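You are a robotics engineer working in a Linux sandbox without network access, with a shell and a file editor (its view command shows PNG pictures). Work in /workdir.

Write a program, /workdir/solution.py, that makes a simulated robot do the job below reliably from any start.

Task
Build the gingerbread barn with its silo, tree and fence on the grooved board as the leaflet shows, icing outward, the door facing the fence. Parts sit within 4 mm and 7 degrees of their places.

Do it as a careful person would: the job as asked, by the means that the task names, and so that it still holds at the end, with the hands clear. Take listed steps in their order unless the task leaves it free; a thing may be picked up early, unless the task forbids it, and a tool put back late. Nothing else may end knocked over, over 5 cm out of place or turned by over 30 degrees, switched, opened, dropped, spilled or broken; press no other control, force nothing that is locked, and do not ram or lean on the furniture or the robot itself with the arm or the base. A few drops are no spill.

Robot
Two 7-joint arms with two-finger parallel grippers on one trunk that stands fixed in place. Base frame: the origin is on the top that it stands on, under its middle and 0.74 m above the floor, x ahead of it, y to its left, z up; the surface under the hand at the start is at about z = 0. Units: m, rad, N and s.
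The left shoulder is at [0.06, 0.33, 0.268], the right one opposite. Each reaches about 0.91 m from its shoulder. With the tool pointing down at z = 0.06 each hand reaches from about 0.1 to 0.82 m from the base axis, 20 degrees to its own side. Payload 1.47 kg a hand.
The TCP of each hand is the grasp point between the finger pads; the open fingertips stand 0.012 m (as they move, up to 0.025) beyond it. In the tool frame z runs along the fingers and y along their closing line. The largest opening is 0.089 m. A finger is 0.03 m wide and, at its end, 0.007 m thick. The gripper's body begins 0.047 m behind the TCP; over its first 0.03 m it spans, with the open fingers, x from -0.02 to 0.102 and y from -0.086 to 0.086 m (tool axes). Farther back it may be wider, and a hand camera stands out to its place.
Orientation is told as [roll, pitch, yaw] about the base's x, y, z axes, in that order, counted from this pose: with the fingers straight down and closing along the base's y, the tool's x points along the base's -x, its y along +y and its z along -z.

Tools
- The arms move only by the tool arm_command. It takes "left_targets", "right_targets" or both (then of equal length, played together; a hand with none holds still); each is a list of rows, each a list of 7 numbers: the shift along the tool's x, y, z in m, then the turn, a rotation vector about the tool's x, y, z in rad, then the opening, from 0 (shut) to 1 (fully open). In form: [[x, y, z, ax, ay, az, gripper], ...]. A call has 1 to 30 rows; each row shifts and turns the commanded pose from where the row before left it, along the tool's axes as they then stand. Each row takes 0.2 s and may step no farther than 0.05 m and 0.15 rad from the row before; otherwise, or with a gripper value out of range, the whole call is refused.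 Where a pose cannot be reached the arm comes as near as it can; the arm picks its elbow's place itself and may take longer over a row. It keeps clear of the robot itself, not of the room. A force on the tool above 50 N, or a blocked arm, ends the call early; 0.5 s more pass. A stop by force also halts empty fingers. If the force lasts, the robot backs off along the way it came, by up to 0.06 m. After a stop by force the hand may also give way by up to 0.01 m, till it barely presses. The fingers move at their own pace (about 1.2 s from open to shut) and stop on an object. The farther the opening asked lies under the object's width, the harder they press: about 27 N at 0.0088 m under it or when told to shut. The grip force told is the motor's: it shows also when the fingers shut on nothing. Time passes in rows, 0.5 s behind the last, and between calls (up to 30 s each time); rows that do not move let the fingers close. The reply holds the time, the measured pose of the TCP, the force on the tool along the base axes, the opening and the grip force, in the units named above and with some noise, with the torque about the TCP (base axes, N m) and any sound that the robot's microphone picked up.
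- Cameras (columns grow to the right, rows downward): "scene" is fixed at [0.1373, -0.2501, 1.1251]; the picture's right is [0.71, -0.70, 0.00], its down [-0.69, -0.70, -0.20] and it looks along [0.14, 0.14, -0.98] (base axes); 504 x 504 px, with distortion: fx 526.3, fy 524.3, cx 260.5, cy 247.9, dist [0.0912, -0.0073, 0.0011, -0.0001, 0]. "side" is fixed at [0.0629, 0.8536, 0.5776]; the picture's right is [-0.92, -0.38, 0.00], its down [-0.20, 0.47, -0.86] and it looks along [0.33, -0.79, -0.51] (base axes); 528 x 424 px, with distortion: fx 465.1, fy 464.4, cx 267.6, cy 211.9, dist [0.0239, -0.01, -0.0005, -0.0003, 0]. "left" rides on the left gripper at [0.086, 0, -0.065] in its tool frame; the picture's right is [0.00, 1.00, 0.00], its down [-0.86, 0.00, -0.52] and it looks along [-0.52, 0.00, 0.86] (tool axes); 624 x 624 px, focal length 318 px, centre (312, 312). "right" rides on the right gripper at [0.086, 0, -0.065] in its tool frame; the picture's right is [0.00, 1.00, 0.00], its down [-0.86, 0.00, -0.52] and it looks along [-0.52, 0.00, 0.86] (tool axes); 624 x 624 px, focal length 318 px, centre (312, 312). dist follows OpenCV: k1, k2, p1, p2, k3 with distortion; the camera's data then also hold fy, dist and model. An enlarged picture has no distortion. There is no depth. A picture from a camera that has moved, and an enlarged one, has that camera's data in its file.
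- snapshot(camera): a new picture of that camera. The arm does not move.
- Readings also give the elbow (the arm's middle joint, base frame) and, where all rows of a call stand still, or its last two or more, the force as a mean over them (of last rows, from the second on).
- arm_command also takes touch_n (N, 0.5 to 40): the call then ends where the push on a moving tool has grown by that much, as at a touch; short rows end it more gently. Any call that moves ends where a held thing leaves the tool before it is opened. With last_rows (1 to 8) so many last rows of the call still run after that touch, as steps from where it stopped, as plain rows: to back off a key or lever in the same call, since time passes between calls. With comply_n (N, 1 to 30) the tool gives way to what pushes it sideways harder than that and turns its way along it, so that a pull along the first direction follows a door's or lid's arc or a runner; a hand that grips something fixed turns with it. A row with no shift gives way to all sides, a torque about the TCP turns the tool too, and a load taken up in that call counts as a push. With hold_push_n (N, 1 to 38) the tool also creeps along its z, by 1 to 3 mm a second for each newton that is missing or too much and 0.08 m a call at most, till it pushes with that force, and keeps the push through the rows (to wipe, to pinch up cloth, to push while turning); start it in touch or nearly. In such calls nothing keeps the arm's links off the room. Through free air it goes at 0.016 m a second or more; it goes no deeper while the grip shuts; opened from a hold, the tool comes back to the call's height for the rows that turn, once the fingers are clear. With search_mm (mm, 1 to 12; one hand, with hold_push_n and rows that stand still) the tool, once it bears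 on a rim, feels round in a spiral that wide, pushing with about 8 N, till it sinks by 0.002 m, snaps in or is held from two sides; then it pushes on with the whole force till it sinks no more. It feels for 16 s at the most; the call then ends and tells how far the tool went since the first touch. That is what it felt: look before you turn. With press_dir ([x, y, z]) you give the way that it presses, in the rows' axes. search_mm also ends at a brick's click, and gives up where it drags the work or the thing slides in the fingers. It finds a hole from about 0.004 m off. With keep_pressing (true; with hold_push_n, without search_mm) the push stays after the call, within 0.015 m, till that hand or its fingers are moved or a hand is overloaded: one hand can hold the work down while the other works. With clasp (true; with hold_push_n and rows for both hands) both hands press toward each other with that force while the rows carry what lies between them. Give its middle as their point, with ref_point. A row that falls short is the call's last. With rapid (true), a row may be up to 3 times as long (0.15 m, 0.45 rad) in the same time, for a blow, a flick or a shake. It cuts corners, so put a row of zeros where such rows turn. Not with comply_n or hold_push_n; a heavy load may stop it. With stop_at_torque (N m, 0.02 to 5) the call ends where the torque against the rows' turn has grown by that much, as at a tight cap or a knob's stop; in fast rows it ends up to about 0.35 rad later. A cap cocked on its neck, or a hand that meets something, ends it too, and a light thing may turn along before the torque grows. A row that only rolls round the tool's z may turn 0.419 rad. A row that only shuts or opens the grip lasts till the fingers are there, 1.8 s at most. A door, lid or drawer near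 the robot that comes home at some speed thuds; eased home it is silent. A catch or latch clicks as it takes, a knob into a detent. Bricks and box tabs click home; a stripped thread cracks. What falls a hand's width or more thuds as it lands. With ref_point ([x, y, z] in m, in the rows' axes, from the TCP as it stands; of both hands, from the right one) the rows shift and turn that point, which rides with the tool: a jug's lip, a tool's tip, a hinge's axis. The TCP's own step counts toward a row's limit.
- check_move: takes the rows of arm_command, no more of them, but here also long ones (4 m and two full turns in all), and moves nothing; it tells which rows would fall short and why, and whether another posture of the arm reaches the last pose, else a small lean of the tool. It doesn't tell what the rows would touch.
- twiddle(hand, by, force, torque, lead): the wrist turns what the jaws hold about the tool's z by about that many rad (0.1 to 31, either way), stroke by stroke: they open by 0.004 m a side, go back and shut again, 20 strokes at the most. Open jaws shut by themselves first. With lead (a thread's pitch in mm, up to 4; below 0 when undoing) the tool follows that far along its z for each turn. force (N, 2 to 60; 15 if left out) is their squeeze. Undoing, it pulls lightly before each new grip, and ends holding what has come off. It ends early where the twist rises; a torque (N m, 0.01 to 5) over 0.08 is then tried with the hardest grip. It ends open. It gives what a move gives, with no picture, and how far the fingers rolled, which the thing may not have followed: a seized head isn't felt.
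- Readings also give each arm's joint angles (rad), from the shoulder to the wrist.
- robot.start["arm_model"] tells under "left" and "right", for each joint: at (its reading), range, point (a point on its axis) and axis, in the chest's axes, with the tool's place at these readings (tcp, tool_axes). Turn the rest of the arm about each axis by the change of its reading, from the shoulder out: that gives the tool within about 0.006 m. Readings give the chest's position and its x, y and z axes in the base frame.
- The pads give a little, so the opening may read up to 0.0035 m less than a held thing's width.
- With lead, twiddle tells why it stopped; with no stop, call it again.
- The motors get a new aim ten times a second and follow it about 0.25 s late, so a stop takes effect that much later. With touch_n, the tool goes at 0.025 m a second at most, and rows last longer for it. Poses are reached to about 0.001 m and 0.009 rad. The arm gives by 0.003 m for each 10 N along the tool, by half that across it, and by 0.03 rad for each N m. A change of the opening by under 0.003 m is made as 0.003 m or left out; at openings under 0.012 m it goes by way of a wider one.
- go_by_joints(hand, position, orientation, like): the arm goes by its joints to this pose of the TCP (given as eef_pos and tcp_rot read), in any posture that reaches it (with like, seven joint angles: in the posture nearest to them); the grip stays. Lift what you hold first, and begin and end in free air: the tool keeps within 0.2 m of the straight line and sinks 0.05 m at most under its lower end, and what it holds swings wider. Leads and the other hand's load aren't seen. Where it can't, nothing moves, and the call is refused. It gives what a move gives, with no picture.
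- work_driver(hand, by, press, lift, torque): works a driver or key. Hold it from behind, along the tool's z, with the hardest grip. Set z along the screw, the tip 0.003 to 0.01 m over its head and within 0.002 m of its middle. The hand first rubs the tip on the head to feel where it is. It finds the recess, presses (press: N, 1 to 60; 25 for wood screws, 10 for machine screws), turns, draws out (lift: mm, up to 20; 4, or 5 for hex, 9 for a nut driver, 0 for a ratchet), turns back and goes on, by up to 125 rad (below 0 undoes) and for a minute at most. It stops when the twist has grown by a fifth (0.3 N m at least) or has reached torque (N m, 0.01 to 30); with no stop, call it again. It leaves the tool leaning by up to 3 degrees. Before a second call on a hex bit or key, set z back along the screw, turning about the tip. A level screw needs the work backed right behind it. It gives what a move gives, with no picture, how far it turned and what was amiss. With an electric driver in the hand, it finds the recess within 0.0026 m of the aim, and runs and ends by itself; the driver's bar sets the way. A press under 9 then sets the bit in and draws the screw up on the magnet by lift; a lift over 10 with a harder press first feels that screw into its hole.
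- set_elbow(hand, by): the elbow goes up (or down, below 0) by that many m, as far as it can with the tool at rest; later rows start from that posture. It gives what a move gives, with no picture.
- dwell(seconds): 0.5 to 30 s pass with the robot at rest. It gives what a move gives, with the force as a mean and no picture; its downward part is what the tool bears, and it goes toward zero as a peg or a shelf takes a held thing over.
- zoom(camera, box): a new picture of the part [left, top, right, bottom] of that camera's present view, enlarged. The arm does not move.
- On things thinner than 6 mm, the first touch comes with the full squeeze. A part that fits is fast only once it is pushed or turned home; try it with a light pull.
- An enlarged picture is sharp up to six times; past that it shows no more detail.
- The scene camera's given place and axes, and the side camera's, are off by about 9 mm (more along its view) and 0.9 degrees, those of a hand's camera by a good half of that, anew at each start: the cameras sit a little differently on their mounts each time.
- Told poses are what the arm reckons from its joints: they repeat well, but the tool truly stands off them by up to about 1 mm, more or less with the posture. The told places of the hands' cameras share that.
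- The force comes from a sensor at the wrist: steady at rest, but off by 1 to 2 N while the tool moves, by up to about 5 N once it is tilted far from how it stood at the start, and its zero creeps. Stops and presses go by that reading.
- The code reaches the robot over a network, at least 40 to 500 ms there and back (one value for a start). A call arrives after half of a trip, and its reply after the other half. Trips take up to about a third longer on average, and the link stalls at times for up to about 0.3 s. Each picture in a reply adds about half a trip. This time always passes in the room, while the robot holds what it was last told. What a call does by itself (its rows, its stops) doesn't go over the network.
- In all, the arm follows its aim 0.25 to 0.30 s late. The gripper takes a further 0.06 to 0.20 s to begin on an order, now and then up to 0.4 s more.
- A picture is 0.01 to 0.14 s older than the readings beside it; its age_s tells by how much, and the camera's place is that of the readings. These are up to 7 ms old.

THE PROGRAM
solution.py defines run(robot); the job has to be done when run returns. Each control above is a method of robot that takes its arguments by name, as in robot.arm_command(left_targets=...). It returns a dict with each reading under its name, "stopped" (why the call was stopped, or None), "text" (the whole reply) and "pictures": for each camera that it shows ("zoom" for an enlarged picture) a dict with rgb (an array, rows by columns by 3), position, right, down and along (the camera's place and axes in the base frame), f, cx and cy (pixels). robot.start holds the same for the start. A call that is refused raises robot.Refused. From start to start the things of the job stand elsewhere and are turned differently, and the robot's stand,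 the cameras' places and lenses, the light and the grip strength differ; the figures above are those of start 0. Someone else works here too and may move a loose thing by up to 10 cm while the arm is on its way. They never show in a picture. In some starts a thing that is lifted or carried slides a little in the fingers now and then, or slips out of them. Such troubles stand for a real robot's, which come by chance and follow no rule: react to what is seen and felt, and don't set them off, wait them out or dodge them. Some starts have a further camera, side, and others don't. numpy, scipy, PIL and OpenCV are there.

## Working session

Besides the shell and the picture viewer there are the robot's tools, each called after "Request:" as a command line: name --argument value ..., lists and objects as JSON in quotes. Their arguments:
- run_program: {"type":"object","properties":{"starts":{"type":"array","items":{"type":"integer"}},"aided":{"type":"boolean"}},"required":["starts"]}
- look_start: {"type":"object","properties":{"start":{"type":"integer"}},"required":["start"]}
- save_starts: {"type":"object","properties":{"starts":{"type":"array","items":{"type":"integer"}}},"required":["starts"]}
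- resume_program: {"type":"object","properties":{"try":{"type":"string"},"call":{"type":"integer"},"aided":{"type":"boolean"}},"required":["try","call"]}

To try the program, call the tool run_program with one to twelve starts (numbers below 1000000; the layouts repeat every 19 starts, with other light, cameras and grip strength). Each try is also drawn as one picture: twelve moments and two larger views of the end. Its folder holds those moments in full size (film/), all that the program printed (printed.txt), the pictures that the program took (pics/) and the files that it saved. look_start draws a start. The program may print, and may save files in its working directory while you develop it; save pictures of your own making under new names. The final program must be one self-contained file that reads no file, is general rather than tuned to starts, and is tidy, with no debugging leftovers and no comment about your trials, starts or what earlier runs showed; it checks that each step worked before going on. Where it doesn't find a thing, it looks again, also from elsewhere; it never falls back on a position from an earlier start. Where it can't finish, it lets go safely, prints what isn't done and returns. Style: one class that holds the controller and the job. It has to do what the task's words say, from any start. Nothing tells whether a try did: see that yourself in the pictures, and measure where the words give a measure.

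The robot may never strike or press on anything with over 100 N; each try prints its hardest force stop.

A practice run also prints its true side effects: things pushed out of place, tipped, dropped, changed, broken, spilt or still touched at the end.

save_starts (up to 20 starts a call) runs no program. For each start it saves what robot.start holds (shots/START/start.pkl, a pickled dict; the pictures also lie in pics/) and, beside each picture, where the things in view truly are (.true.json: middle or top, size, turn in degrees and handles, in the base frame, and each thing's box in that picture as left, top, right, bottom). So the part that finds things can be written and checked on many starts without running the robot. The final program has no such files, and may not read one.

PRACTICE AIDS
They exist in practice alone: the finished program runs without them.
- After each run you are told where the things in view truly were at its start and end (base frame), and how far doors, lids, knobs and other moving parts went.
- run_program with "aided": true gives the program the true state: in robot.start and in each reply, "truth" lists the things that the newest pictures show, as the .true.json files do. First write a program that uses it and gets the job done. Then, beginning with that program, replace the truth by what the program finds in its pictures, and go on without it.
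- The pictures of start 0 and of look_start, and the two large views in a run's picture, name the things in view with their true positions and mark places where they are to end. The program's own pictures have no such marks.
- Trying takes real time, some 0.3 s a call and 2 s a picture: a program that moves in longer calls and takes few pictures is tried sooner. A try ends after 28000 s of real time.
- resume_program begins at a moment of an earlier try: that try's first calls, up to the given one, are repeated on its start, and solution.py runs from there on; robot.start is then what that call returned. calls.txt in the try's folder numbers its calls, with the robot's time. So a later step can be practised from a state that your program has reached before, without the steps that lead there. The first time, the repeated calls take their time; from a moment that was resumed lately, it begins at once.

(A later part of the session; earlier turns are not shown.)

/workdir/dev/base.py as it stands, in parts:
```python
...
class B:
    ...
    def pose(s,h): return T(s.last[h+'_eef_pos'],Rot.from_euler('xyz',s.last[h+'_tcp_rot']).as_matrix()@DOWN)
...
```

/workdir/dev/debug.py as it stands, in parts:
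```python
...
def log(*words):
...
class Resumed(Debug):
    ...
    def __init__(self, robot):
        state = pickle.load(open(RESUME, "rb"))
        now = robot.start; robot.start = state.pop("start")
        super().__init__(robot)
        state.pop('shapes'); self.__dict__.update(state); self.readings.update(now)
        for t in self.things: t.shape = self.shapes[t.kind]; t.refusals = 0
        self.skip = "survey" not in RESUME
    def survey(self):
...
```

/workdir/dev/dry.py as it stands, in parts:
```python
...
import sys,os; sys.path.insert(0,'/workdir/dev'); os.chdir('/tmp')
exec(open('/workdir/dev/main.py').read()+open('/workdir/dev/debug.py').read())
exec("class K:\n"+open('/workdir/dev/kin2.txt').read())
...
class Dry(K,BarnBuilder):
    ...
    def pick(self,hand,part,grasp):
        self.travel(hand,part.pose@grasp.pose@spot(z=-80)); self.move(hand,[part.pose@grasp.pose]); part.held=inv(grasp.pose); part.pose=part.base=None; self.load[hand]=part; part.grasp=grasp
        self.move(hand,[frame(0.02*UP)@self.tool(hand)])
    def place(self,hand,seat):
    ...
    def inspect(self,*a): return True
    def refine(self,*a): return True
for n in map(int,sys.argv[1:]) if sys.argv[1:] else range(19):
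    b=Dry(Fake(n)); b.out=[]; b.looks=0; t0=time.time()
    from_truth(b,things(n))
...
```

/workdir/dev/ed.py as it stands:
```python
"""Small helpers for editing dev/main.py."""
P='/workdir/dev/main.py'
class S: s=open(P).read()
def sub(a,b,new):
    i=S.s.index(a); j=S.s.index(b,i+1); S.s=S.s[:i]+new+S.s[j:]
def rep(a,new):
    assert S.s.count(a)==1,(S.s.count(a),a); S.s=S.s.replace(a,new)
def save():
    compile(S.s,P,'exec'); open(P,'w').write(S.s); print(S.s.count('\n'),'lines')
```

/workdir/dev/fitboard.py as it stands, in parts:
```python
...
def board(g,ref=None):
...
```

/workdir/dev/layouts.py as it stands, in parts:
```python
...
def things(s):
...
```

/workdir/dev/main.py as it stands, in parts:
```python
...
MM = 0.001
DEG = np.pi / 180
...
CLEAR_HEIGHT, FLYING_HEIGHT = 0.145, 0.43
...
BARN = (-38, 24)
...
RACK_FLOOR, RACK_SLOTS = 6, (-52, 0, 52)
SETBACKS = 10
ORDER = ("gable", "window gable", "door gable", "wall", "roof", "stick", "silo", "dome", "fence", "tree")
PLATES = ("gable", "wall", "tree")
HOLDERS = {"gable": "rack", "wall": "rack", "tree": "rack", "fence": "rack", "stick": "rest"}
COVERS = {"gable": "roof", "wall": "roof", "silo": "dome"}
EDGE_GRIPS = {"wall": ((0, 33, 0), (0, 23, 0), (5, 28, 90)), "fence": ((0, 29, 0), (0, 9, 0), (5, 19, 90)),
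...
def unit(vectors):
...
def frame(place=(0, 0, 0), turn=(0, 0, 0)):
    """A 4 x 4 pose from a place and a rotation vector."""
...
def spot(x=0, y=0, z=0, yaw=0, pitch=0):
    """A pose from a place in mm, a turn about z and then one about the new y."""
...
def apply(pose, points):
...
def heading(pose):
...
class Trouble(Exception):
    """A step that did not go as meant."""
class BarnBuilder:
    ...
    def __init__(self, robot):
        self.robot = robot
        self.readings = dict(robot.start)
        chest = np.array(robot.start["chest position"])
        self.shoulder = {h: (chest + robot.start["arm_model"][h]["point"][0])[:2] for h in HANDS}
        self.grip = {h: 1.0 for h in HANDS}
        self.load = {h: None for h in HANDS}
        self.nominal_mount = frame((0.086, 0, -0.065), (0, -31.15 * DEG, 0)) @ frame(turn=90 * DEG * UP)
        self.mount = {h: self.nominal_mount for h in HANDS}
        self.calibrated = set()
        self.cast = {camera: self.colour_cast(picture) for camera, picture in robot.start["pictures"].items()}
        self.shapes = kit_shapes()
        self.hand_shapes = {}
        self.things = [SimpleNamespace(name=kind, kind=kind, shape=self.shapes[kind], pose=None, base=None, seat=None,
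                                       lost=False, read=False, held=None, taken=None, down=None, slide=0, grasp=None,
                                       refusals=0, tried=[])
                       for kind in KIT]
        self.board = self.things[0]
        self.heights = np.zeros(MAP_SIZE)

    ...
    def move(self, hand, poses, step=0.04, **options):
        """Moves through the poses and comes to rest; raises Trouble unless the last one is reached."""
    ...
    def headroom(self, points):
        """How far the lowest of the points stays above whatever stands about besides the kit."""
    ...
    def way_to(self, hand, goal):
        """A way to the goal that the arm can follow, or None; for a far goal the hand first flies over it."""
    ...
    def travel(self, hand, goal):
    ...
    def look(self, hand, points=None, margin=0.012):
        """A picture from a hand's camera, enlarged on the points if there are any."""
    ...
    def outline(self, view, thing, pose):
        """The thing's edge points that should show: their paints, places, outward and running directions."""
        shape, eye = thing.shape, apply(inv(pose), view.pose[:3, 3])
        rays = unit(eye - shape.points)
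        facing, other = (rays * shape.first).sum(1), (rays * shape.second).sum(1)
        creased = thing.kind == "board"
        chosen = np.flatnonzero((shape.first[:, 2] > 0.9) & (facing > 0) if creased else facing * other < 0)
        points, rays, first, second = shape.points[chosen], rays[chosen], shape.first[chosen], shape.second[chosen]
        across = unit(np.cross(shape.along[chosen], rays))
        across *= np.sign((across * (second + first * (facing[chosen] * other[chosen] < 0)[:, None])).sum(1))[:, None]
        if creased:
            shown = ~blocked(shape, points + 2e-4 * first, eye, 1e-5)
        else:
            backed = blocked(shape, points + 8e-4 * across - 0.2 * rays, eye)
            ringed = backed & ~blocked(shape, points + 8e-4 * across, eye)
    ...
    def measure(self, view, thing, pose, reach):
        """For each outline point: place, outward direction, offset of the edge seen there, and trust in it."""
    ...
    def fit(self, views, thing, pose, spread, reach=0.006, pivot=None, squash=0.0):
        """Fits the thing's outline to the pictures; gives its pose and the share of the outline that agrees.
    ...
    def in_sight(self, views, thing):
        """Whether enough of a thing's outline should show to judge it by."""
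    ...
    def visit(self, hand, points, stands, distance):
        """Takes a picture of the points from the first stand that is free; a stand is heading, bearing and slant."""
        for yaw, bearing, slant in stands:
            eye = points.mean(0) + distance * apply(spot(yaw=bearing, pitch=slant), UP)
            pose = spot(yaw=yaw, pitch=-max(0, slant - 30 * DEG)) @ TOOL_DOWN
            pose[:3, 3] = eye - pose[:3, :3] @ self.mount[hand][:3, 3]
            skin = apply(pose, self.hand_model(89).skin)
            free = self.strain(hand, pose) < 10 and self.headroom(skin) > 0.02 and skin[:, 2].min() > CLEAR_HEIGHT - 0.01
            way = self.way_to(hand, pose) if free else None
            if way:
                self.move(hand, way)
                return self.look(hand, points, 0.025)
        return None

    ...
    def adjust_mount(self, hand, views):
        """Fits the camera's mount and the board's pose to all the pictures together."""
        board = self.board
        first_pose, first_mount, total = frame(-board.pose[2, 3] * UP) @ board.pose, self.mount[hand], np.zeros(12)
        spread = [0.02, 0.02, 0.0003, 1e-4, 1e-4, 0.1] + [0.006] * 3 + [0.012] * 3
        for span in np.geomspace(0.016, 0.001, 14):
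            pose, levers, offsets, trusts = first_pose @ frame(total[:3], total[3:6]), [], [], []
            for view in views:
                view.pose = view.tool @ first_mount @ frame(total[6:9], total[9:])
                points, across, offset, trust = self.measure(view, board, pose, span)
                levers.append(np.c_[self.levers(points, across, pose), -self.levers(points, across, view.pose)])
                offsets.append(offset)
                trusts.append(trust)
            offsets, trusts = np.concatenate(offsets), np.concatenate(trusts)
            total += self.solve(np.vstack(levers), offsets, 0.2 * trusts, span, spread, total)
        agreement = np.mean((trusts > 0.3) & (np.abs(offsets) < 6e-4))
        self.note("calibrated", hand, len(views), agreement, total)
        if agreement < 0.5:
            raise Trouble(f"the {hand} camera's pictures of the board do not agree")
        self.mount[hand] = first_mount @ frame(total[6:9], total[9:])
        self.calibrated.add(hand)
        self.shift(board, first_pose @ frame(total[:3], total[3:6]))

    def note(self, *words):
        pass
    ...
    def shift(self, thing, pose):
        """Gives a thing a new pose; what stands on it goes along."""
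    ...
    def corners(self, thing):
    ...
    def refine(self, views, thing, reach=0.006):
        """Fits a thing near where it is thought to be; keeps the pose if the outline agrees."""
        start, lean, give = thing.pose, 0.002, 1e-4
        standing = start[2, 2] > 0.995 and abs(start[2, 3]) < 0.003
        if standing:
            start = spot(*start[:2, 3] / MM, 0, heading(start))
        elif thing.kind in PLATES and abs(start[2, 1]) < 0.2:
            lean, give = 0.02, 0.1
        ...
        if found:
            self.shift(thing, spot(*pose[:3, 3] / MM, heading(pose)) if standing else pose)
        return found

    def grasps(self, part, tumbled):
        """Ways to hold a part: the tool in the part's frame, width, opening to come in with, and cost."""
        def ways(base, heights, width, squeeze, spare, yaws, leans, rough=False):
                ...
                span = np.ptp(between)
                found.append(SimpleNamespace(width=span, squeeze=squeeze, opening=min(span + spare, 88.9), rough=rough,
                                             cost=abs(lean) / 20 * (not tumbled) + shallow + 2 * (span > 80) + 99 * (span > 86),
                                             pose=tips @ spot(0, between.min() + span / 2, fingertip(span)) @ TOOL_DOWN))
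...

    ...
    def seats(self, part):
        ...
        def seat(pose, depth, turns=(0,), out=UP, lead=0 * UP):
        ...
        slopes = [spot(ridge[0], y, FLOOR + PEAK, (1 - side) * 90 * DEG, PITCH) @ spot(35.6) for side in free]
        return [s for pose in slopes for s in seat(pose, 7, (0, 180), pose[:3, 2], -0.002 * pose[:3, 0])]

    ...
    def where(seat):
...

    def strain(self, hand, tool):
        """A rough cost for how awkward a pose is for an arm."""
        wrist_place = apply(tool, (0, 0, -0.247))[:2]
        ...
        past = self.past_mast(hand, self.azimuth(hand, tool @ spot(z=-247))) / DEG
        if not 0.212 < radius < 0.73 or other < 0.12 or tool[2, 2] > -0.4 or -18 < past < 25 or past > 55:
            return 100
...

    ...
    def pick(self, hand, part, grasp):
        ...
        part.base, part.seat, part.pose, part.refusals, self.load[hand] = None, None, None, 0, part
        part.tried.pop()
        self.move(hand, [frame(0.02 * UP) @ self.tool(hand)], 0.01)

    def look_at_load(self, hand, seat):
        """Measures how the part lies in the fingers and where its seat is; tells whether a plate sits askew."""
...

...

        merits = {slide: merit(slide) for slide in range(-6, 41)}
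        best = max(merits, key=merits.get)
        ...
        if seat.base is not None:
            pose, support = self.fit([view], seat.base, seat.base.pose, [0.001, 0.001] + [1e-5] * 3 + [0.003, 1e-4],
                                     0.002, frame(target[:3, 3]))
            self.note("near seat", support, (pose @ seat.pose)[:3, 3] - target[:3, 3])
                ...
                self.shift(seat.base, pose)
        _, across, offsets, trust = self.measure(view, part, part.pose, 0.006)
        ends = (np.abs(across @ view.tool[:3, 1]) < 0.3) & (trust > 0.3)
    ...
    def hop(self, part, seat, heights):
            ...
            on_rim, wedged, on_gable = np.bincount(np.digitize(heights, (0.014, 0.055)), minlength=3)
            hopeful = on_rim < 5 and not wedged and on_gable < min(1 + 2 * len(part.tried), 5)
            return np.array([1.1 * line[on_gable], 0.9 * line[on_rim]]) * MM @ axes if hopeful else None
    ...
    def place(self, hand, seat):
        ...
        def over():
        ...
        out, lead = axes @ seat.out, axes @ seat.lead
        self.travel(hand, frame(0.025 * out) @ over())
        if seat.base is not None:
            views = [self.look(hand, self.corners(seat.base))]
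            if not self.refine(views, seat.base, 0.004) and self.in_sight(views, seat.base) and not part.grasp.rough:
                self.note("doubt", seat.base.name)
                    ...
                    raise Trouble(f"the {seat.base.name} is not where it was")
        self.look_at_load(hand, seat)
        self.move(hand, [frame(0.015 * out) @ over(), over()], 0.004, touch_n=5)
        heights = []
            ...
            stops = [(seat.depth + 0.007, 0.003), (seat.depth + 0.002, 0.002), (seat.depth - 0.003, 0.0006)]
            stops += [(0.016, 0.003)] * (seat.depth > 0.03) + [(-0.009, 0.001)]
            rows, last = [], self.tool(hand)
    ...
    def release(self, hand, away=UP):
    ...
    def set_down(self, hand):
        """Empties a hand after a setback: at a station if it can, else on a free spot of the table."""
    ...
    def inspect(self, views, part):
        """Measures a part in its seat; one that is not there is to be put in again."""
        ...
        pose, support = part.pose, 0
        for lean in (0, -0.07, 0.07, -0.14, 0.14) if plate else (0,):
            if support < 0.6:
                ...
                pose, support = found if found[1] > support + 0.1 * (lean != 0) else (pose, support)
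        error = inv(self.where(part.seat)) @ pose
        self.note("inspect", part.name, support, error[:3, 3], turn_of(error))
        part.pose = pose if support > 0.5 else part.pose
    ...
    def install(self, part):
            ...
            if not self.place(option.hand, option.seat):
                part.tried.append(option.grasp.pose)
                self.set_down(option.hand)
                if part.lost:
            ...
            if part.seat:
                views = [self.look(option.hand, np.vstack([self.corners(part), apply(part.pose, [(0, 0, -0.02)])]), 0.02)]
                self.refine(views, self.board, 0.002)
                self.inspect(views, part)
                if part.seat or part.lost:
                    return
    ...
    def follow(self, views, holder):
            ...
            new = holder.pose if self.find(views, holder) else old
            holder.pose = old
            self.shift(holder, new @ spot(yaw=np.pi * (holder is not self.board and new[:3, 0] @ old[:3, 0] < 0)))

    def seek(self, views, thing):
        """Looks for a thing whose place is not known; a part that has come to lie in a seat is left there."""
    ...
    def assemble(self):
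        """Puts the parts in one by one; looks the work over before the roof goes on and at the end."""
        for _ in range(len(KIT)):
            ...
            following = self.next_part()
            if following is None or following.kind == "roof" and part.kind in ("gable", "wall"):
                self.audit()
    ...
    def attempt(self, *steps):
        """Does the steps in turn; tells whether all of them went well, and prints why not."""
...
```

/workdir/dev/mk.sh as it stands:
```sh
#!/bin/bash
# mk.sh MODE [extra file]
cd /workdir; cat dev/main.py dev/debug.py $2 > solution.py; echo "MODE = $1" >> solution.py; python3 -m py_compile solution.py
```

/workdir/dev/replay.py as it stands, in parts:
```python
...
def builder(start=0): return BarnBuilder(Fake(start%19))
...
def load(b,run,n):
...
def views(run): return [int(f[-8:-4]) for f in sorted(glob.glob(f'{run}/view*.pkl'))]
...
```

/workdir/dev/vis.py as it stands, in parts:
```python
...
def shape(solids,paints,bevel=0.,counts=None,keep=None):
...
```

View /tmp/m.png

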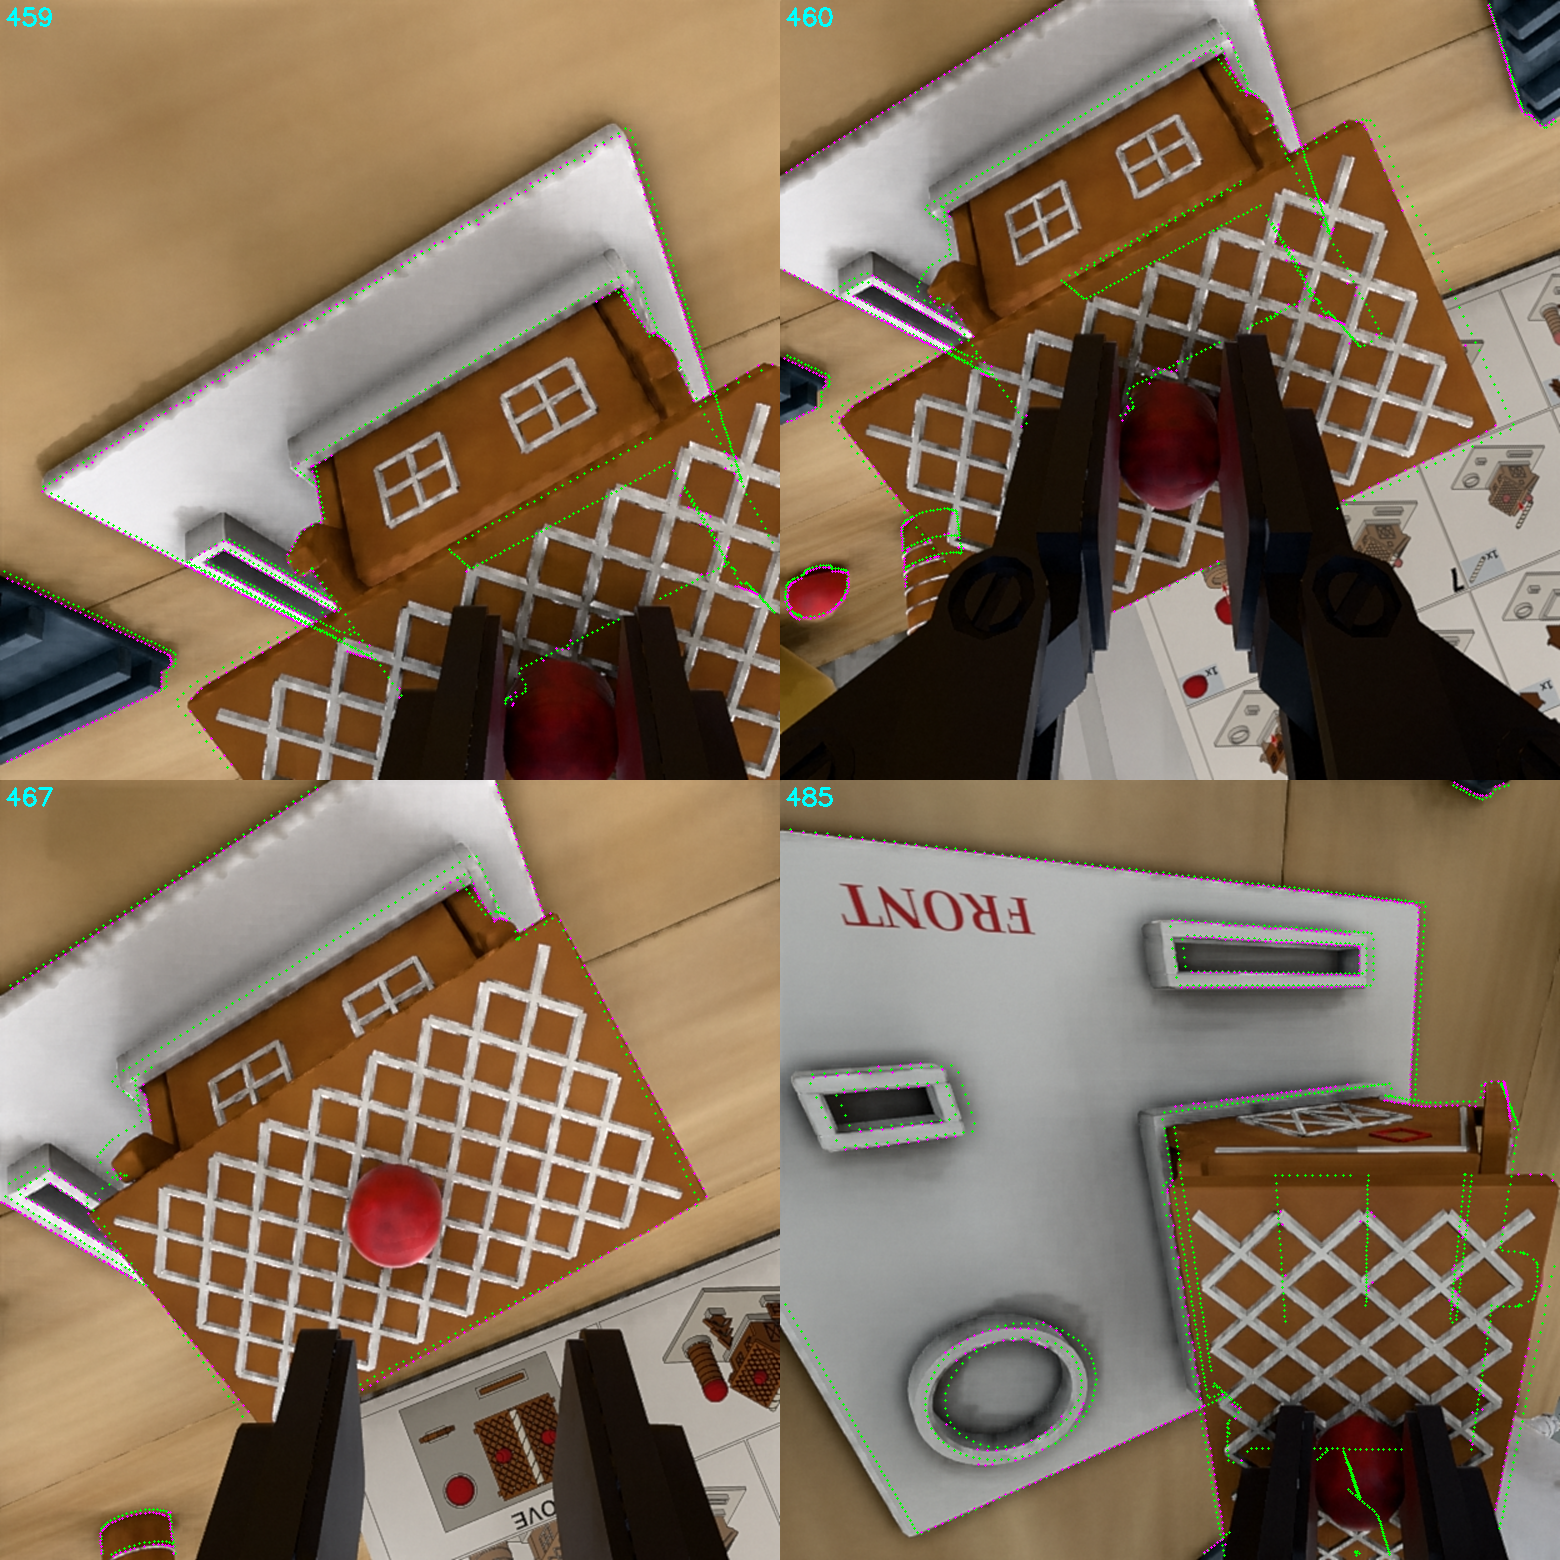

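```bash
cd /workdir; python3 - <<'E'
import sys; sys.path.insert(0,'dev')
from ed import *
rep("(shape.first[:, 2] > 0.9) & (facing > 0) if creased","(shape.first[:, 2] > 0.9) & (facing > STEEP[0]) if creased")
rep("SETBACKS = 10\n","SETBACKS = 10\nSTEEP = [0]\n")
save()
E
cat > dev/boardfit.py <<'E'
import sys,re; sys.path.insert(0,'/workdir/dev')
from surv import *
import main
from layouts import things
for run in sys.argv[1:]:
    n=int(run.split('start')[1]); b=builder(n); T=[t for t in things(n%19) if 'board' in t['name']][0]
    true=spot(T['centre'][0]/MM,T['centre'][1]/MM,0,T['yaw']*DEG)
    calls=[int(m) for m in re.findall(r'^\[(\d+) t=[\d.]+\] refine board',open(f'/workdir/runs/{run}/log.txt').read(),re.M)][:24]
    rows={}
    for k in calls:
        try: v=load(b,'/workdir/runs/'+run,k)
        except Exception: continue
        slope=unit(v.pose[:3,3]-true[:3,3])[2]
        for th in (0,0.55,0.7):
            main.STEEP[0]=th; b.board.pose=true.copy()
            cnt=len(b.outline(v,b.board,true)[1])
            ok=b.refine([v],b.board,0.004)
            e=norm((b.board.pose@spot(*BARN))[:2,3]-(true@spot(*BARN))[:2,3])*1000
            rows.setdefault(th,[]).append(f"{e:4.1f}" if ok else ('  no' if cnt>40 else '   -'))
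        rows.setdefault('sl',[]).append(f"{slope:4.2f}")
    for k,r in rows.items(): print(run[-2:],f"{k:4}",' '.join(r))
E
(python3 dev/boardfit.py 039_start22 039_start24 039_start25 039_start26 > /tmp/a.txt &  python3 dev/boardfit.py 039_start27 039_start28 039_start29 039_start30 > /tmp/b.txt; wait); cat /tmp/a.txt /tmp/b.txt
```

```text
1517 lines
22    0  0.3  0.3  0.6  1.0  0.2  0.5  0.9  0.4  0.8  0.2  0.2  0.5  0.5  0.7  0.4  1.0  0.6  1.0  0.4  1.1  1.1  0.3  0.3  0.9
22 0.55  0.3  0.3  0.6  1.0  0.2  0.5  0.9  0.4  0.8  0.2  0.2  0.5  0.5  0.7  0.4  1.0  0.6  1.0  0.4  1.5  1.1  0.3  0.3  0.9
22  0.7  0.3  0.3  0.6  0.9  0.2  0.5  1.0  0.4  0.8  0.2  0.2  0.5  0.5  0.7  0.4  1.0  0.6  1.1  0.5  1.6  1.4  0.3  0.3  0.9
22 sl   0.82 0.83 0.84 0.86 0.97 0.95 0.81 0.75 0.83 0.99 0.98 0.97 0.99 0.96 0.96 0.92 0.93 0.75 0.78 0.56 0.61 0.97 0.98 0.87
24    0  1.1  0.7  1.2  1.0  1.0  1.1  0.9  0.9  1.5  1.3  1.0  0.6  0.7  1.3  1.2  0.8  0.7  0.5  0.3  0.8  1.2  1.3  1.5  1.9
24 0.55  1.1  0.7  1.2  1.0  1.0  1.1  0.9  0.9  1.5  1.3  1.0  0.6  0.7  1.3  1.2  0.8  0.7  0.5  0.3  0.8  1.2  1.3  1.5  1.9
24  0.7  1.0  0.7  1.3  1.0  1.0  1.1  1.0  0.9  1.6  1.3  1.0  0.6  0.7  1.3  1.2  0.8  0.7  0.4  0.3  0.8  1.2  1.3  1.5  1.9
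24 sl   0.82 0.84 0.85 0.88 0.91 0.89 0.86 0.82 0.84 0.81 0.86 0.94 0.97 0.91 0.92 0.81 0.83 0.89 0.90 0.71 0.74 0.98 0.98 0.86
25    0  0.6  0.8  0.9  1.0  1.3  1.1  1.0  1.1  1.3  2.5  1.8  0.7  0.7  1.5  1.3  1.3  1.2  1.4  1.4  1.5  0.7  0.3  1.4  1.6
25 0.55  0.6  0.8  0.9  1.0  1.3  1.1  1.0  1.1  1.3  2.5  1.8  0.7  0.7  1.5  1.3  1.3  1.2  1.4  1.4  1.5  0.7  0.3  1.4  1.6
25  0.7  0.6  0.8  1.0  1.0  1.3  1.1  1.0  1.1  1.3  2.4  1.9  0.5  0.7  1.5  1.3  1.3  1.2  1.5  1.4  1.5  0.7  0.3  1.4  1.6
25 sl   0.92 0.93 0.86 0.87 0.92 0.89 0.96 0.95 0.84 0.70 0.77 0.82 0.87 0.84 0.84 0.84 0.84 0.84 0.84 0.84 0.91 0.92 0.96 0.97
26    0  1.1  1.2  0.9  0.9  0.2  0.6  0.2  0.6  1.6  0.5  0.4  0.6  0.7  1.1  0.6  1.0  1.2  0.5  0.2  0.5  0.7  0.9  1.0  1.6
26 0.55  1.1  1.2  0.9  0.9  0.2  0.6  0.2  0.6  1.6  0.5  0.4  0.6  0.7  1.1  0.6  1.0  1.2  0.5  0.2  0.5  0.8  0.9  1.0  1.6
26  0.7  1.0  1.2  0.9  0.9  0.2  0.6  0.2  0.6  1.6  0.5  0.4  0.6  0.7  1.1  0.6  1.0  1.2  0.5  0.2  0.8  1.0  0.9  1.0  1.6
26 sl   0.92 0.93 0.92 0.93 0.88 0.84 0.97 0.95 0.83 0.99 0.98 0.96 0.98 0.90 0.92 0.93 0.94 0.94 0.95 0.56 0.62 0.97 0.98 0.86
27    0  0.4  0.7  0.2  0.4  0.3  0.7  0.4  0.5  0.4  1.3  1.2  0.5  0.7  0.7  0.9  0.5  0.4  0.7  0.6  0.8  0.4  0.8  0.2  0.6
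27 0.55  0.4  0.7  0.2  0.4  0.3  0.7  0.4  0.5  0.4  1.3  1.2  0.5  0.7  0.7  0.9  0.5  0.4  0.7  0.6  0.8  0.4  0.8  0.2  0.6
27  0.7  0.4  0.7  0.2  0.4  0.3  0.7  0.3  0.5  0.4  1.3  1.2   no  0.7  0.7  0.9  0.5  0.4  0.7  0.6  0.8  0.4  0.8  0.2  0.6
27 sl   0.91 0.93 0.97 0.97 0.90 0.87 0.85 0.81 0.84 0.99 0.98 0.87 0.91 0.96 0.96 0.91 0.92 0.98 0.99 0.98 0.98 0.98 0.98 0.86
28    0  1.0  1.0  0.4  0.2  0.6  0.8  0.5  1.0  0.4  0.6  0.8  2.6  0.6  0.8  0.1  1.1  0.9  1.7  0.9  1.1  0.4  0.5  0.6  1.7
28 0.55  1.0  1.0  0.4  0.2  0.6  0.8  0.5  1.0  0.4  0.6  0.8  2.6  0.6  0.8  0.1  1.1  0.9  1.7  0.9  1.1  0.6  0.6  0.6  1.7
28  0.7  1.0  1.0  0.4  0.2  0.6  0.8  0.5  1.0  0.5  0.6  3.4  2.6  0.6  0.8  0.1  1.1  0.9  1.7  0.9  1.1  1.5  0.4  0.6  1.7
28 sl   0.92 0.93 0.93 0.94 0.86 0.83 0.90 0.87 0.86 0.85 0.61 0.68 0.88 0.92 0.96 0.97 0.85 0.87 0.98 0.98 0.56 0.61 0.74 0.77
29    0  0.6  0.6  1.0  1.2  0.4  0.4  1.5  1.2  0.6  1.0  0.7  0.6  0.6  0.1  0.2  1.6  1.7  1.9  1.7  0.9  0.7  0.9  0.8  1.1
29 0.55  0.6  0.6  1.0  1.2  0.4  0.4  1.5  1.2  0.6  1.0  0.7  0.6  0.6  0.1  0.2  1.6  1.7  1.9  1.7  0.9  0.7  0.9  0.8  1.1
29  0.7  0.7  0.6  1.0  1.2  0.4  0.4  1.5  1.2  1.5  0.7  0.8  0.6  0.6  0.1  0.2  1.6  1.7  1.9  1.7  0.9  0.5  0.9  0.8  1.1
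29 sl   0.81 0.84 0.96 0.97 0.92 0.89 0.89 0.86 0.85 0.66 0.75 0.95 0.97 0.96 0.97 0.90 0.92 0.93 0.94 0.69 0.73 0.74 0.78 0.90
30    0  0.6  0.5  0.4  0.3  0.6  3.7  0.8  0.3  1.2  0.6  0.2  0.5  0.4
30 0.55  0.6  0.5  0.4  0.3  0.6  3.7  0.8  0.3  1.2  0.6  0.2  0.5  0.4
30  0.7  0.6  0.5  0.4  0.3  0.6  3.7  0.8  0.3  1.2  0.7  0.1   no  0.4
30 sl   0.82 0.84 0.92 0.93 0.95 0.93 0.91 0.88 0.84 0.78 0.84 0.80 0.85
```

```bash
cd /workdir; python3 - <<'E'
import sys; sys.path.insert(0,'dev')
from ed import *
rep("(shape.first[:, 2] > 0.9) & (facing > STEEP[0]) if creased","(shape.first[:, 2] > 0.9) & (facing > 0) if creased")
rep("SETBACKS = 10\nSTEEP = [0]\n","SETBACKS = 10\n")
# 1 visit
rep('''            free = self.strain(hand, pose) < 10 and self.headroom(skin) > 0.02 and skin[:, 2].min() > CLEAR_HEIGHT - 0.01
            way = self.way_to(hand, pose) if free else None
            if way:
                self.move(hand, way)
                return self.look(hand, points, 0.025)
''','''            free = self.headroom(skin) > 0.02 and skin[:, 2].min() > CLEAR_HEIGHT - 0.01
            way = self.way_to(hand, pose) if free and self.strain(hand, pose, 0.24) < 10 else None
            if way and self.attempt(lambda: self.move(hand, way)):
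                return self.look(hand, points, 0.025)
''')
rep('''    def strain(self, hand, tool):
        """A rough cost for how awkward a pose is for an arm."""''','''    def strain(self, hand, tool, berth=0.12):
        """A rough cost for how awkward a pose is for an arm; berth is the least room to leave to the other one."""''')
rep("or other < 0.12 or","or other < berth or")
# tried
rep("        part.tried.pop()\n","")
rep('''                part.tried.append(option.grasp.pose)
                self.set_down(option.hand)''','''                self.set_down(option.hand)''')
rep('''                continue
            self.release(option.hand, unit''','''                continue
            part.tried.pop()
            self.release(option.hand, unit''')
rep("min(1 + 2 * len(part.tried), 5)","min(2 * len(part.tried) - 1, 5)")
# 2 anchor
rep('''        self.shift(board, first_pose @ frame(total[:3], total[3:6]))
''','''        self.shift(board, first_pose @ frame(total[:3], total[3:6]))
        board.anchor = board.pose
''')
rep('''            self.shift(thing, spot(*pose[:3, 3] / MM, heading(pose)) if standing else pose)
        return found
''','''            thing.anchor = spot(*pose[:3, 3] / MM, heading(pose)) if standing else pose
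            self.shift(thing, thing.anchor)
        return found

    def trim(self, view, seat):
        """Lets a seat's base follow a near picture by a little; gives the share of its outline that agrees."""
        base, place = seat.base, self.where(seat)[:3, 3]
        pose, support = self.fit([view], base, base.pose, [0.001, 0.001] + [1e-5] * 3 + [0.003, 1e-4], 0.002, frame(place))
        self.note("near seat", support, (pose @ seat.pose)[:3, 3] - place, ((pose - base.anchor) @ seat.pose)[:3, 3])
        if support > 0.4 and norm(((pose - base.anchor) @ seat.pose)[:3, 3]) < 0.002:
            self.shift(base, pose)
        return support
''')
sub('''            pose, support = self.fit([view], seat.base, seat.base.pose, [0.001, 0.001] + [1e-5] * 3 + [0.003, 1e-4],
''','''        _, across, offsets, trust = self.measure(view, part, part.pose, 0.006)''','''            self.trim(view, seat)
''')
sub('''            views = [self.look(hand, self.corners(seat.base))]
''','''        self.look_at_load(hand, seat)
        self.move(hand, [frame(0.015''','''            view = self.look(hand, self.corners(seat.base))
            if seat.base is not self.board:
                seat.base.anchor = seat.base.pose
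                self.refine([view], seat.base, 0.004)
            if self.trim(view, seat) < 0.2 and self.in_sight([view], seat.base) and not part.grasp.rough:
                raise Trouble(f"the {seat.base.name} is not where it was")
''')
rep('''        self.travel(hand, frame(0.025 * out) @ over())
''','''        self.shift(self.board, self.board.anchor)
        self.travel(hand, frame(0.025 * out) @ over())
''')
rep('''                views = [self.look(option.hand, np.vstack([self.corners(part), apply(part.pose, [(0, 0, -0.02)])]), 0.02)]
                self.refine(views, self.board, 0.002)
                self.inspect(views, part)
''','''                view = self.look(option.hand, np.vstack([self.corners(part), apply(part.pose, [(0, 0, -0.02)])]), 0.02)
                self.trim(view, part.seat)
                self.inspect([view], part)
''')
rep('''            holder.pose = old
''','''            holder.pose = old
            if holder is self.board:
                self.calibrated.clear()
''')
rep("refusals=0, tried=[])","refusals=0, tried=[], anchor=None)")
# roof lead
rep("-0.002 * pose[:3, 0])]","-0.004 * pose[:3, 0])]")
rep("+ [(-0.009, 0.001)]","+ [(0.002, 0.0007)] * bool(lead.any()) + [(-0.009, 0.001)]")
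# slide range
rep("opening=min(span + spare, 88.9), rough=rough,","opening=min(span + spare, 88.9), rough=rough,\n                                             bite=z[(np.abs(x) < 15.5) & (np.abs(y - between.mean()) < span)].max(initial=6),")
rep("for slide in range(-6, 41)}","for slide in range(-6, int(min(part.grasp.bite, 40)) + 1)}")
save()
E
cat > /tmp/t2.py <<'E'
import sys; sys.path.insert(0,'/workdir/dev')
from replay import *
b=builder(0)
for t in b.things[4:]:
    print(t.kind,sorted({(round(g.cost*20),round(g.bite)) for g in b.grasps(t,True)}))
E
python3 /tmp/t2.py; grep -h "inspect" runs/039_start*/log.txt | awk '{print $4, $5, $6}' | sed 's/\[.*//' | sort | awk '{k=$1; v=$NF; a[k]=a[k]" "substr(v,1,4)} END{for(k in a) print k":"a[k]}'
```

```text
1526 lines
stick [(0, 10)]
gable [(0, 6), (0, 7), (0, 8), (0, 9), (0, 18), (0, 19), (0, 34), (0, 36), (0, 43), (0, 48), (20, 25), (20, 27), (20, 32), (20, 36)]
gable [(0, 6), (0, 7), (0, 8), (0, 9), (0, 18), (0, 19), (0, 34), (0, 36), (0, 43), (0, 48), (20, 25), (20, 27), (20, 32), (20, 36)]
wall [(0, 6), (0, 7), (0, 9), (0, 32), (0, 34), (0, 38), (0, 45), (20, 24), (20, 25), (20, 29), (40, 6), (40, 7), (40, 8), (40, 9)]
wall [(0, 6), (0, 7), (0, 9), (0, 32), (0, 34), (0, 38), (0, 45), (20, 24), (20, 25), (20, 29), (40, 6), (40, 7), (40, 8), (40, 9)]
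tree [(0, 6), (0, 7), (0, 8), (0, 9), (0, 10), (0, 34), (0, 41), (0, 46), (20, 26), (20, 32), (20, 36)]
fence [(0, 6), (0, 7), (0, 8), (0, 9), (0, 19), (0, 21), (0, 22), (0, 23), (0, 32)]
dome [(0, 21), (0, 22)]
roof [(0, 6), (0, 10), (0, 14), (0, 15), (0, 22), (0, 25), (20, 6), (20, 8), (20, 19), (20, 22)]
roof [(0, 6), (0, 10), (0, 14), (0, 15), (0, 22), (0, 25), (20, 6), (20, 8), (20, 19), (20, 22)]
silo [(0, 33), (0, 37), (0, 38), (0, 40)]
window: 0.60 0.62 0.63 0.66 0.72 0.79 0.82 0.82 0.93 0.95 0.96 0.97 0.98 0.98 0.98 0.99 0.99
fence: 0.86 0.86 0.87 0.88 0.89 0.89 0.89 0.89 0.89 0.90 0.90 0.90 0.90 0.90 0.91 0.91 0.91 0.91 0.92 0.92 0.92 0.92 0.93 0.93 0.93 0.93 0.93 0.93 0.94 0.94 0.95 0.97 0.98
silo: 0.78 0.87 0.88 0.89 0.90 0.90 0.91
wall: 0.69 0.80 0.81 0.83 0.85 0.85 0.86 0.86 0.87 0.87 0.90 0.91 0.93 0.94 0.95 0.96 0.96 0.97 0.98 0.98 0.98 0.98 0.98 0.98 0.98 1 1 1 1 1 1 1 1 1
tree: 0.69 0.72 0.72 0.73 0.73 0.74 0.74 0.74 0.75 0.75 0.75 0.75 0.75 0.75 0.76 0.76 0.76 0.77 0.77 0.77 0.78 0.78 0.78 0.79 0.80 0.80 0.81 0.82 0.84 0.96 0.96 0.96 0.97 0.98 0.98 0.98
roof: 0.25 0.65 0.66 0.66 0.67 0.67 0.69 0.69 0.70 0.70 0.72 0.72 0.73 0.73 0.73 0.73 0.73 0.74 0.75 0.75 0.75 0.75 0.76 0.76 0.76 0.76 0.76 0.76 0.77 0.77 0.77 0.77 0.78 0.78 0.78 0.78 0.79 0.79 0.80 0.80 0.80 0.81 0.81 0.81 0.81 0.82 0.82 0.82 0.83 0.84 0.84 0.84 0.84 0.84 0.85 0.85 0.85 0.86 0.86 0.86 0.86 0.86 0.86 0.87 0.87 0.87 0.87 0.87 0.88 0.88 0.88 0.90 0.93 0.95 0.97 0.98 0.98 0.98 0.99 0.99 1
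dome: 0.73 0.73 0.75 0.76 0.76 0.76 0.78 0.79 0.80 0.80 0.80 0.81 0.82 0.83 0.83 0.84 0.84 0.84 0.85 0.85 0.85 0.85 0.85 0.86 0.86 0.88 0.88 0.89 0.89 0.90 0.92 0.94 0.94 0.95 0.95 0.98
stick: 0.06 0.84 0.84 0.9 0.90 0.90 0.90 0.90 0.91 0.91 0.91 0.92 0.95 0.96 0.98 0.98 0.98 1
door: 0.83 0.91 0.92 0.93 0.93 0.94 0.94 0.94 0.94 0.95 0.95 0.95 0.96 0.96 0.98 0.98 0.98
```

```bash
cd /workdir; python3 - <<'E'
import sys; sys.path.insert(0,'dev')
from ed import *
sub('''        for lean in (0, -0.07, 0.07, -0.14, 0.14) if plate else (0,):''','''        error = inv(self.where(part.seat)) @ pose
        self.note("inspect"''','''        for lean, slack in [(0, 1)] + [(lean, 1) for lean in (-0.07, 0.07, -0.14, 0.14) if plate] + [(0, 8)]:
            if support < 0.6:
                spread = [*np.multiply([0.001, 0.001, 0.0005, 0.02, 0.005, 0.02], slack), 0.1 if plate else 1e-4]
                found = self.fit(views, part, part.pose @ frame(turn=(lean, 0, 0)), spread, 0.003 + slack * MM)
                pose, support = found if found[1] > support + 0.1 * (lean != 0 or slack > 1) else (pose, support)
''')
rep('COVERS = {"gable": "roof", "wall": "roof", "silo": "dome"}','COVERS = {"gable": "roof", "wall": "roof", "roof": "stick", "silo": "dome"}')
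rep('''following.kind == "roof" and part.kind in ("gable", "wall"):''','''following.kind == COVERS.get(part.kind):''')
rep("looks the work over before the roof goes on and at the end.","looks the work over before any is covered and at the end.")
save()
E
cat > /tmp/t3.py <<'E'
import sys,re; sys.path.insert(0,'/workdir/dev')
from replay import *
for n in (22,24,25,26,27,28,29):
    run=f'/workdir/runs/039_start{n}'; b=builder(n)
    b.note=lambda *w: print(n,w[1],round(w[2],2),w[3]*1000,w[4]/DEG)
    L=open(run+'/log.txt').read()
    k=[int(m) for m in re.findall(r'^\[(\d+) t=[\d.]+\] inspect dome',L,re.M)][1]
    ks=[x for x in views(run) if x<=k][-3:]
    vs=[load(b,run,x) for x in ks]
    b.refine.__func__
    for t in b.things:
        if t.kind=='silo' or t.kind=='roof' and n==28:
            t.seat=SimpleNamespace(base=None,pose=t.pose.copy()); b.inspect(vs,t); 
            if not t.seat: print('   flagged, lost',getattr(t,'lost',False))
E
python3 /tmp/t3.py
```

```text
1526 lines
22 silo 0.75 [ 0.61 -0.73  2.13] [ 0.08  0.08 -0.21]
24 silo 0.67 [-0.78  2.21  1.65] [-0.17 -0.08 -0.1 ]
25 silo 0.73 [ 1.02 -1.21  1.48] [ 0.29  0.1  -0.06]
26 silo 0.74 [0.85 0.06 1.81] [ 0.02  0.13 -0.03]
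27 silo 0.72 [-0.24  1.76  2.07] [-0.43  0.03 -0.2 ]
28 roof 0.77 [4.98 0.73 4.77] [-1.96 -3.04  2.7 ]
   flagged, lost False
28 roof 0.77 [ 1.46  0.12 -0.44] [-0.29  0.   -0.23]
28 silo 0.71 [-1.41  0.99  2.14] [ 0.16 -0.1  -0.2 ]
29 silo 0.74 [ 2.45 -0.3   1.67] [ 0.28  0.12 -0.17]
```

```bash
cd /workdir; python3 - <<'E'
import sys; sys.path.insert(0,'dev')
from ed import *
rep('''following.kind == COVERS.get(part.kind):''','''following.kind == COVERS.get(part.kind) != "dome":''')
rep("looks the work over before any is covered and at the end.","looks the work over before the roof and the stick go on and at the end.")
save()
s=open('dev/debug.py').read()
s=s.replace("t.refusals = 0\n","t.refusals = 0; t.anchor = getattr(t, 'anchor', t.pose)\n")
open('dev/debug.py','w').write(s)
s=open('dev/dry.py').read()
s=s.replace("part.grasp=grasp\n","part.grasp=grasp; part.tried.append(grasp.pose)\n").replace("    def refine(self,*a): return True\n","    def refine(self,*a): return True\n    def trim(self,*a): return 1\n")
open('dev/dry.py','w').write(s)
E
(python3 dev/dry.py 0 1 2 3 4 5 6 7 8 9 > /tmp/a.txt & python3 dev/dry.py 10 11 12 13 14 15 16 17 18 > /tmp/b.txt; wait); cat /tmp/a.txt /tmp/b.txt | cut -c1-230; dev/mk.sh Debug
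```

```text
1526 lines
0 cal6 cal6 wind:r/0.4 door:l/0.1 wall:l/0.3 wall:l/1.3@20 roof:r/3.3@28 roof:r/3.7@28 stic:l/2.9 silo:r/0.0 dome:r/2.3 fenc:l/4.0@12 tree:l/2.4 (64 checks, 6s)
1 cal6 cal6 wind:r/0.5 door:l/0.3 wall:l/0.6 wall:r/2.0@20 roof:l/2.7@15 roof:r/4.9@28 stic:l/4.3 silo:r/2.0@15 dome:r/5.3@28 fenc:l/3.9@12 tree:r/3.3 (62 checks, 5s)
2 cal4 cal6 wind:l/10.8@50 door:l/3.5@20 wall:l/3.4 wall:r/6.5@40 roof:r/2.1 roof:r/4.6@28 stic:l/8.0 silo:r2/9.6@45 dome:r/4.4@15 fenc:r/3.8@12 tree:r/4.4@20 (66 checks, 6s)
3 cal6 cal6 wind:r/0.2 door:l/1.8 wall:r/4.3 wall:l/1.4@20 roof:l/2.5@15 roof:l/3.3@28 stic:l/3.0 silo:r/0.0 dome:r/2.3 fenc:l/7.6@25 tree:r/2.3 (62 checks, 6s)
4 cal6 cal6 wind:r/0.3 door:l/0.3 wall:l/0.6 wall:r/1.7@20 roof:l/2.1 roof:l/4.1@15 stic:l/3.0 silo:l/1.8@15 dome:l/4.7@15 fenc:l/3.1 tree:l/2.0 (64 checks, 6s)
5 cal6 cal6 wind:l/0.4 door:l/0.1 wall:l/0.3 wall:l/1.2@20 roof:l/2.4@15 roof:l/3.1@15 stic:l/3.0 silo:r/1.2@15 dome:r/2.2 fenc:l/3.4 tree:r/2.0 (62 checks, 6s)
6 cal6 cal6 wind:r/0.1 door:l/0.4 wall:l32/5.5@40 wall:r/1.4@20 roof:l/2.1 roof:r/5.1@28 stic:l/2.9 silo:r/1.5@15 dome:r/3.8@15 fenc:l/5.6@25 tree:r/2.6 (78 checks, 6s)
7 cal6 cal6 wind:r/0.1 door:l/1.9@20 wall:r/3.0 wall:r/1.3@20 roof:l/2.2 roof:r/3.5@28 stic:l/3.1 silo:l/1.9 dome:r/2.2 fenc:r/9.5@12 tree:r/2.3 (64 checks, 6s)
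8 cal6 cal6 wind:l/0.3 door:l/0.4 wall:l/2.2 wall:r/1.6@20 roof:l/2.2 roof:r/6.1@28 stic:l/3.0 silo:l/1.7@15 dome:l/2.2 fenc:l/5.6@25 tree:l/2.1 (62 checks, 6s)
9 cal6 cal6 wind:r/0.6 door:l/2.9@20 wall:r/4.7 wall:l/1.4@20 roof:l/2.1 roof:r2/3.3@28 stic:l/3.2 silo:r/0.8 dome:r/3.1 fenc:l/10.4@25 tree:l/2.1 (65 checks, 6s)
[-2.88 -0.53 -0.    1.38 -0.    1.67 -2.74] [ 1.57 -0.04  0.    1.95  0.    1.83  2.78] [-0.19 -0.21 -0.    1.6   0.    1.75 -0.05]
10 cal6 cal6 wind:l/0.4 door:r/0.3 wall:r/1.1 wall:l/1.3@20 roof:l/2.2 roof:r/2.1 stic:l/3.0 silo:r/0.0 dome:r/2.2 fenc:r/3.8 tree:l/1.9 (62 checks, 6s)
11 cal6 cal6 wind:l/0.5 door:l/4.1@20 wall:l/5.0@40 wall:l/1.2@20 roof:l/2.2 roof:l/5.9@28 stic:l/4.4 silo:l/0.0 dome:l/2.2 fenc:l/13.7@25 fenc:r/4.1 tree:l/2.0 (66 checks, 7s)
12 cal6 cal6 wind:l/0.3 door:l/0.1 wall:l/0.3 wall:l/1.1@20 roof:r/2.3 roof:l/3.7@15 stic:l/3.1 silo:r/0.3 dome:l/2.2 fenc:l/4.1 tree:r/2.0 (68 checks, 6s)
13 cal6 cal6 wind:l/0.1 door:l/0.7 wall:l/5.4@40 wall:l/1.3@20 roof:l/2.4@15 roof:l/2.6@15 stic:l/3.0 silo:r/0.0 dome:l/2.2 fenc:l/6.5@25 tree:r/3.6 (71 checks, 6s)
14 cal6 cal6 wind:r/0.2 door:l/0.3 wall:l/6.5@40 wall:r/1.1@20 roof:l/2.4@15 roof:r/5.3@28 stic:l/3.0 silo:r/0.9 dome:r/3.2 fenc:l/6.0@25 tree:r/5.8 (62 checks, 6s)
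15 cal6 cal6 wind:l/0.4 door:l/0.6 wall:l/0.3 wall:l/1.2@20 roof:l/2.1 roof:r1/2.1 stic:l/2.9 silo:r/0.0 dome:l/2.2 fenc:l/9.1 fenc:r/3.6 tree:r/1.9 (71 checks, 7s)
16 cal6 cal6 wind:r/0.1 door:l/0.2 wall:l/0.2 wall:r/1.4@20 roof:l/2.3@15 roof:r/2.4@15 stic:l/3.0 silo:r/1.2@15 dome:r/2.3 fenc:l/3.2 tree:l/2.1 (64 checks, 6s)
17 cal6 cal6 wind:r/0.8 door:l/0.3 wall:r/2.7 wall:l/1.4@20 roof:l/2.2 roof:r3/3.7@28 stic:l/3.5 silo:r/0.0 dome:r/2.3 fenc:l/5.7@25 tree:r/2.1 (69 checks, 6s)
18 cal6 cal6 wind:l/0.5 door:l/0.1 wall:l/0.3 wall:r/1.2@20 roof:r8/6.5@28 roof:l/4.7@15 stic:l/2.9 silo:l/0.0 dome:l/2.6 fenc:l/5.2 tree:r/1.9 (66 checks, 7s)
[-1.47 -0.53 -0.    1.38 -0.    1.67 -2.76] [ 1.58 -0.04  0.    1.95  0.    1.83  2.94] [-0.17 -0.18 -0.    1.58  0.    1.75 -0.01]
```

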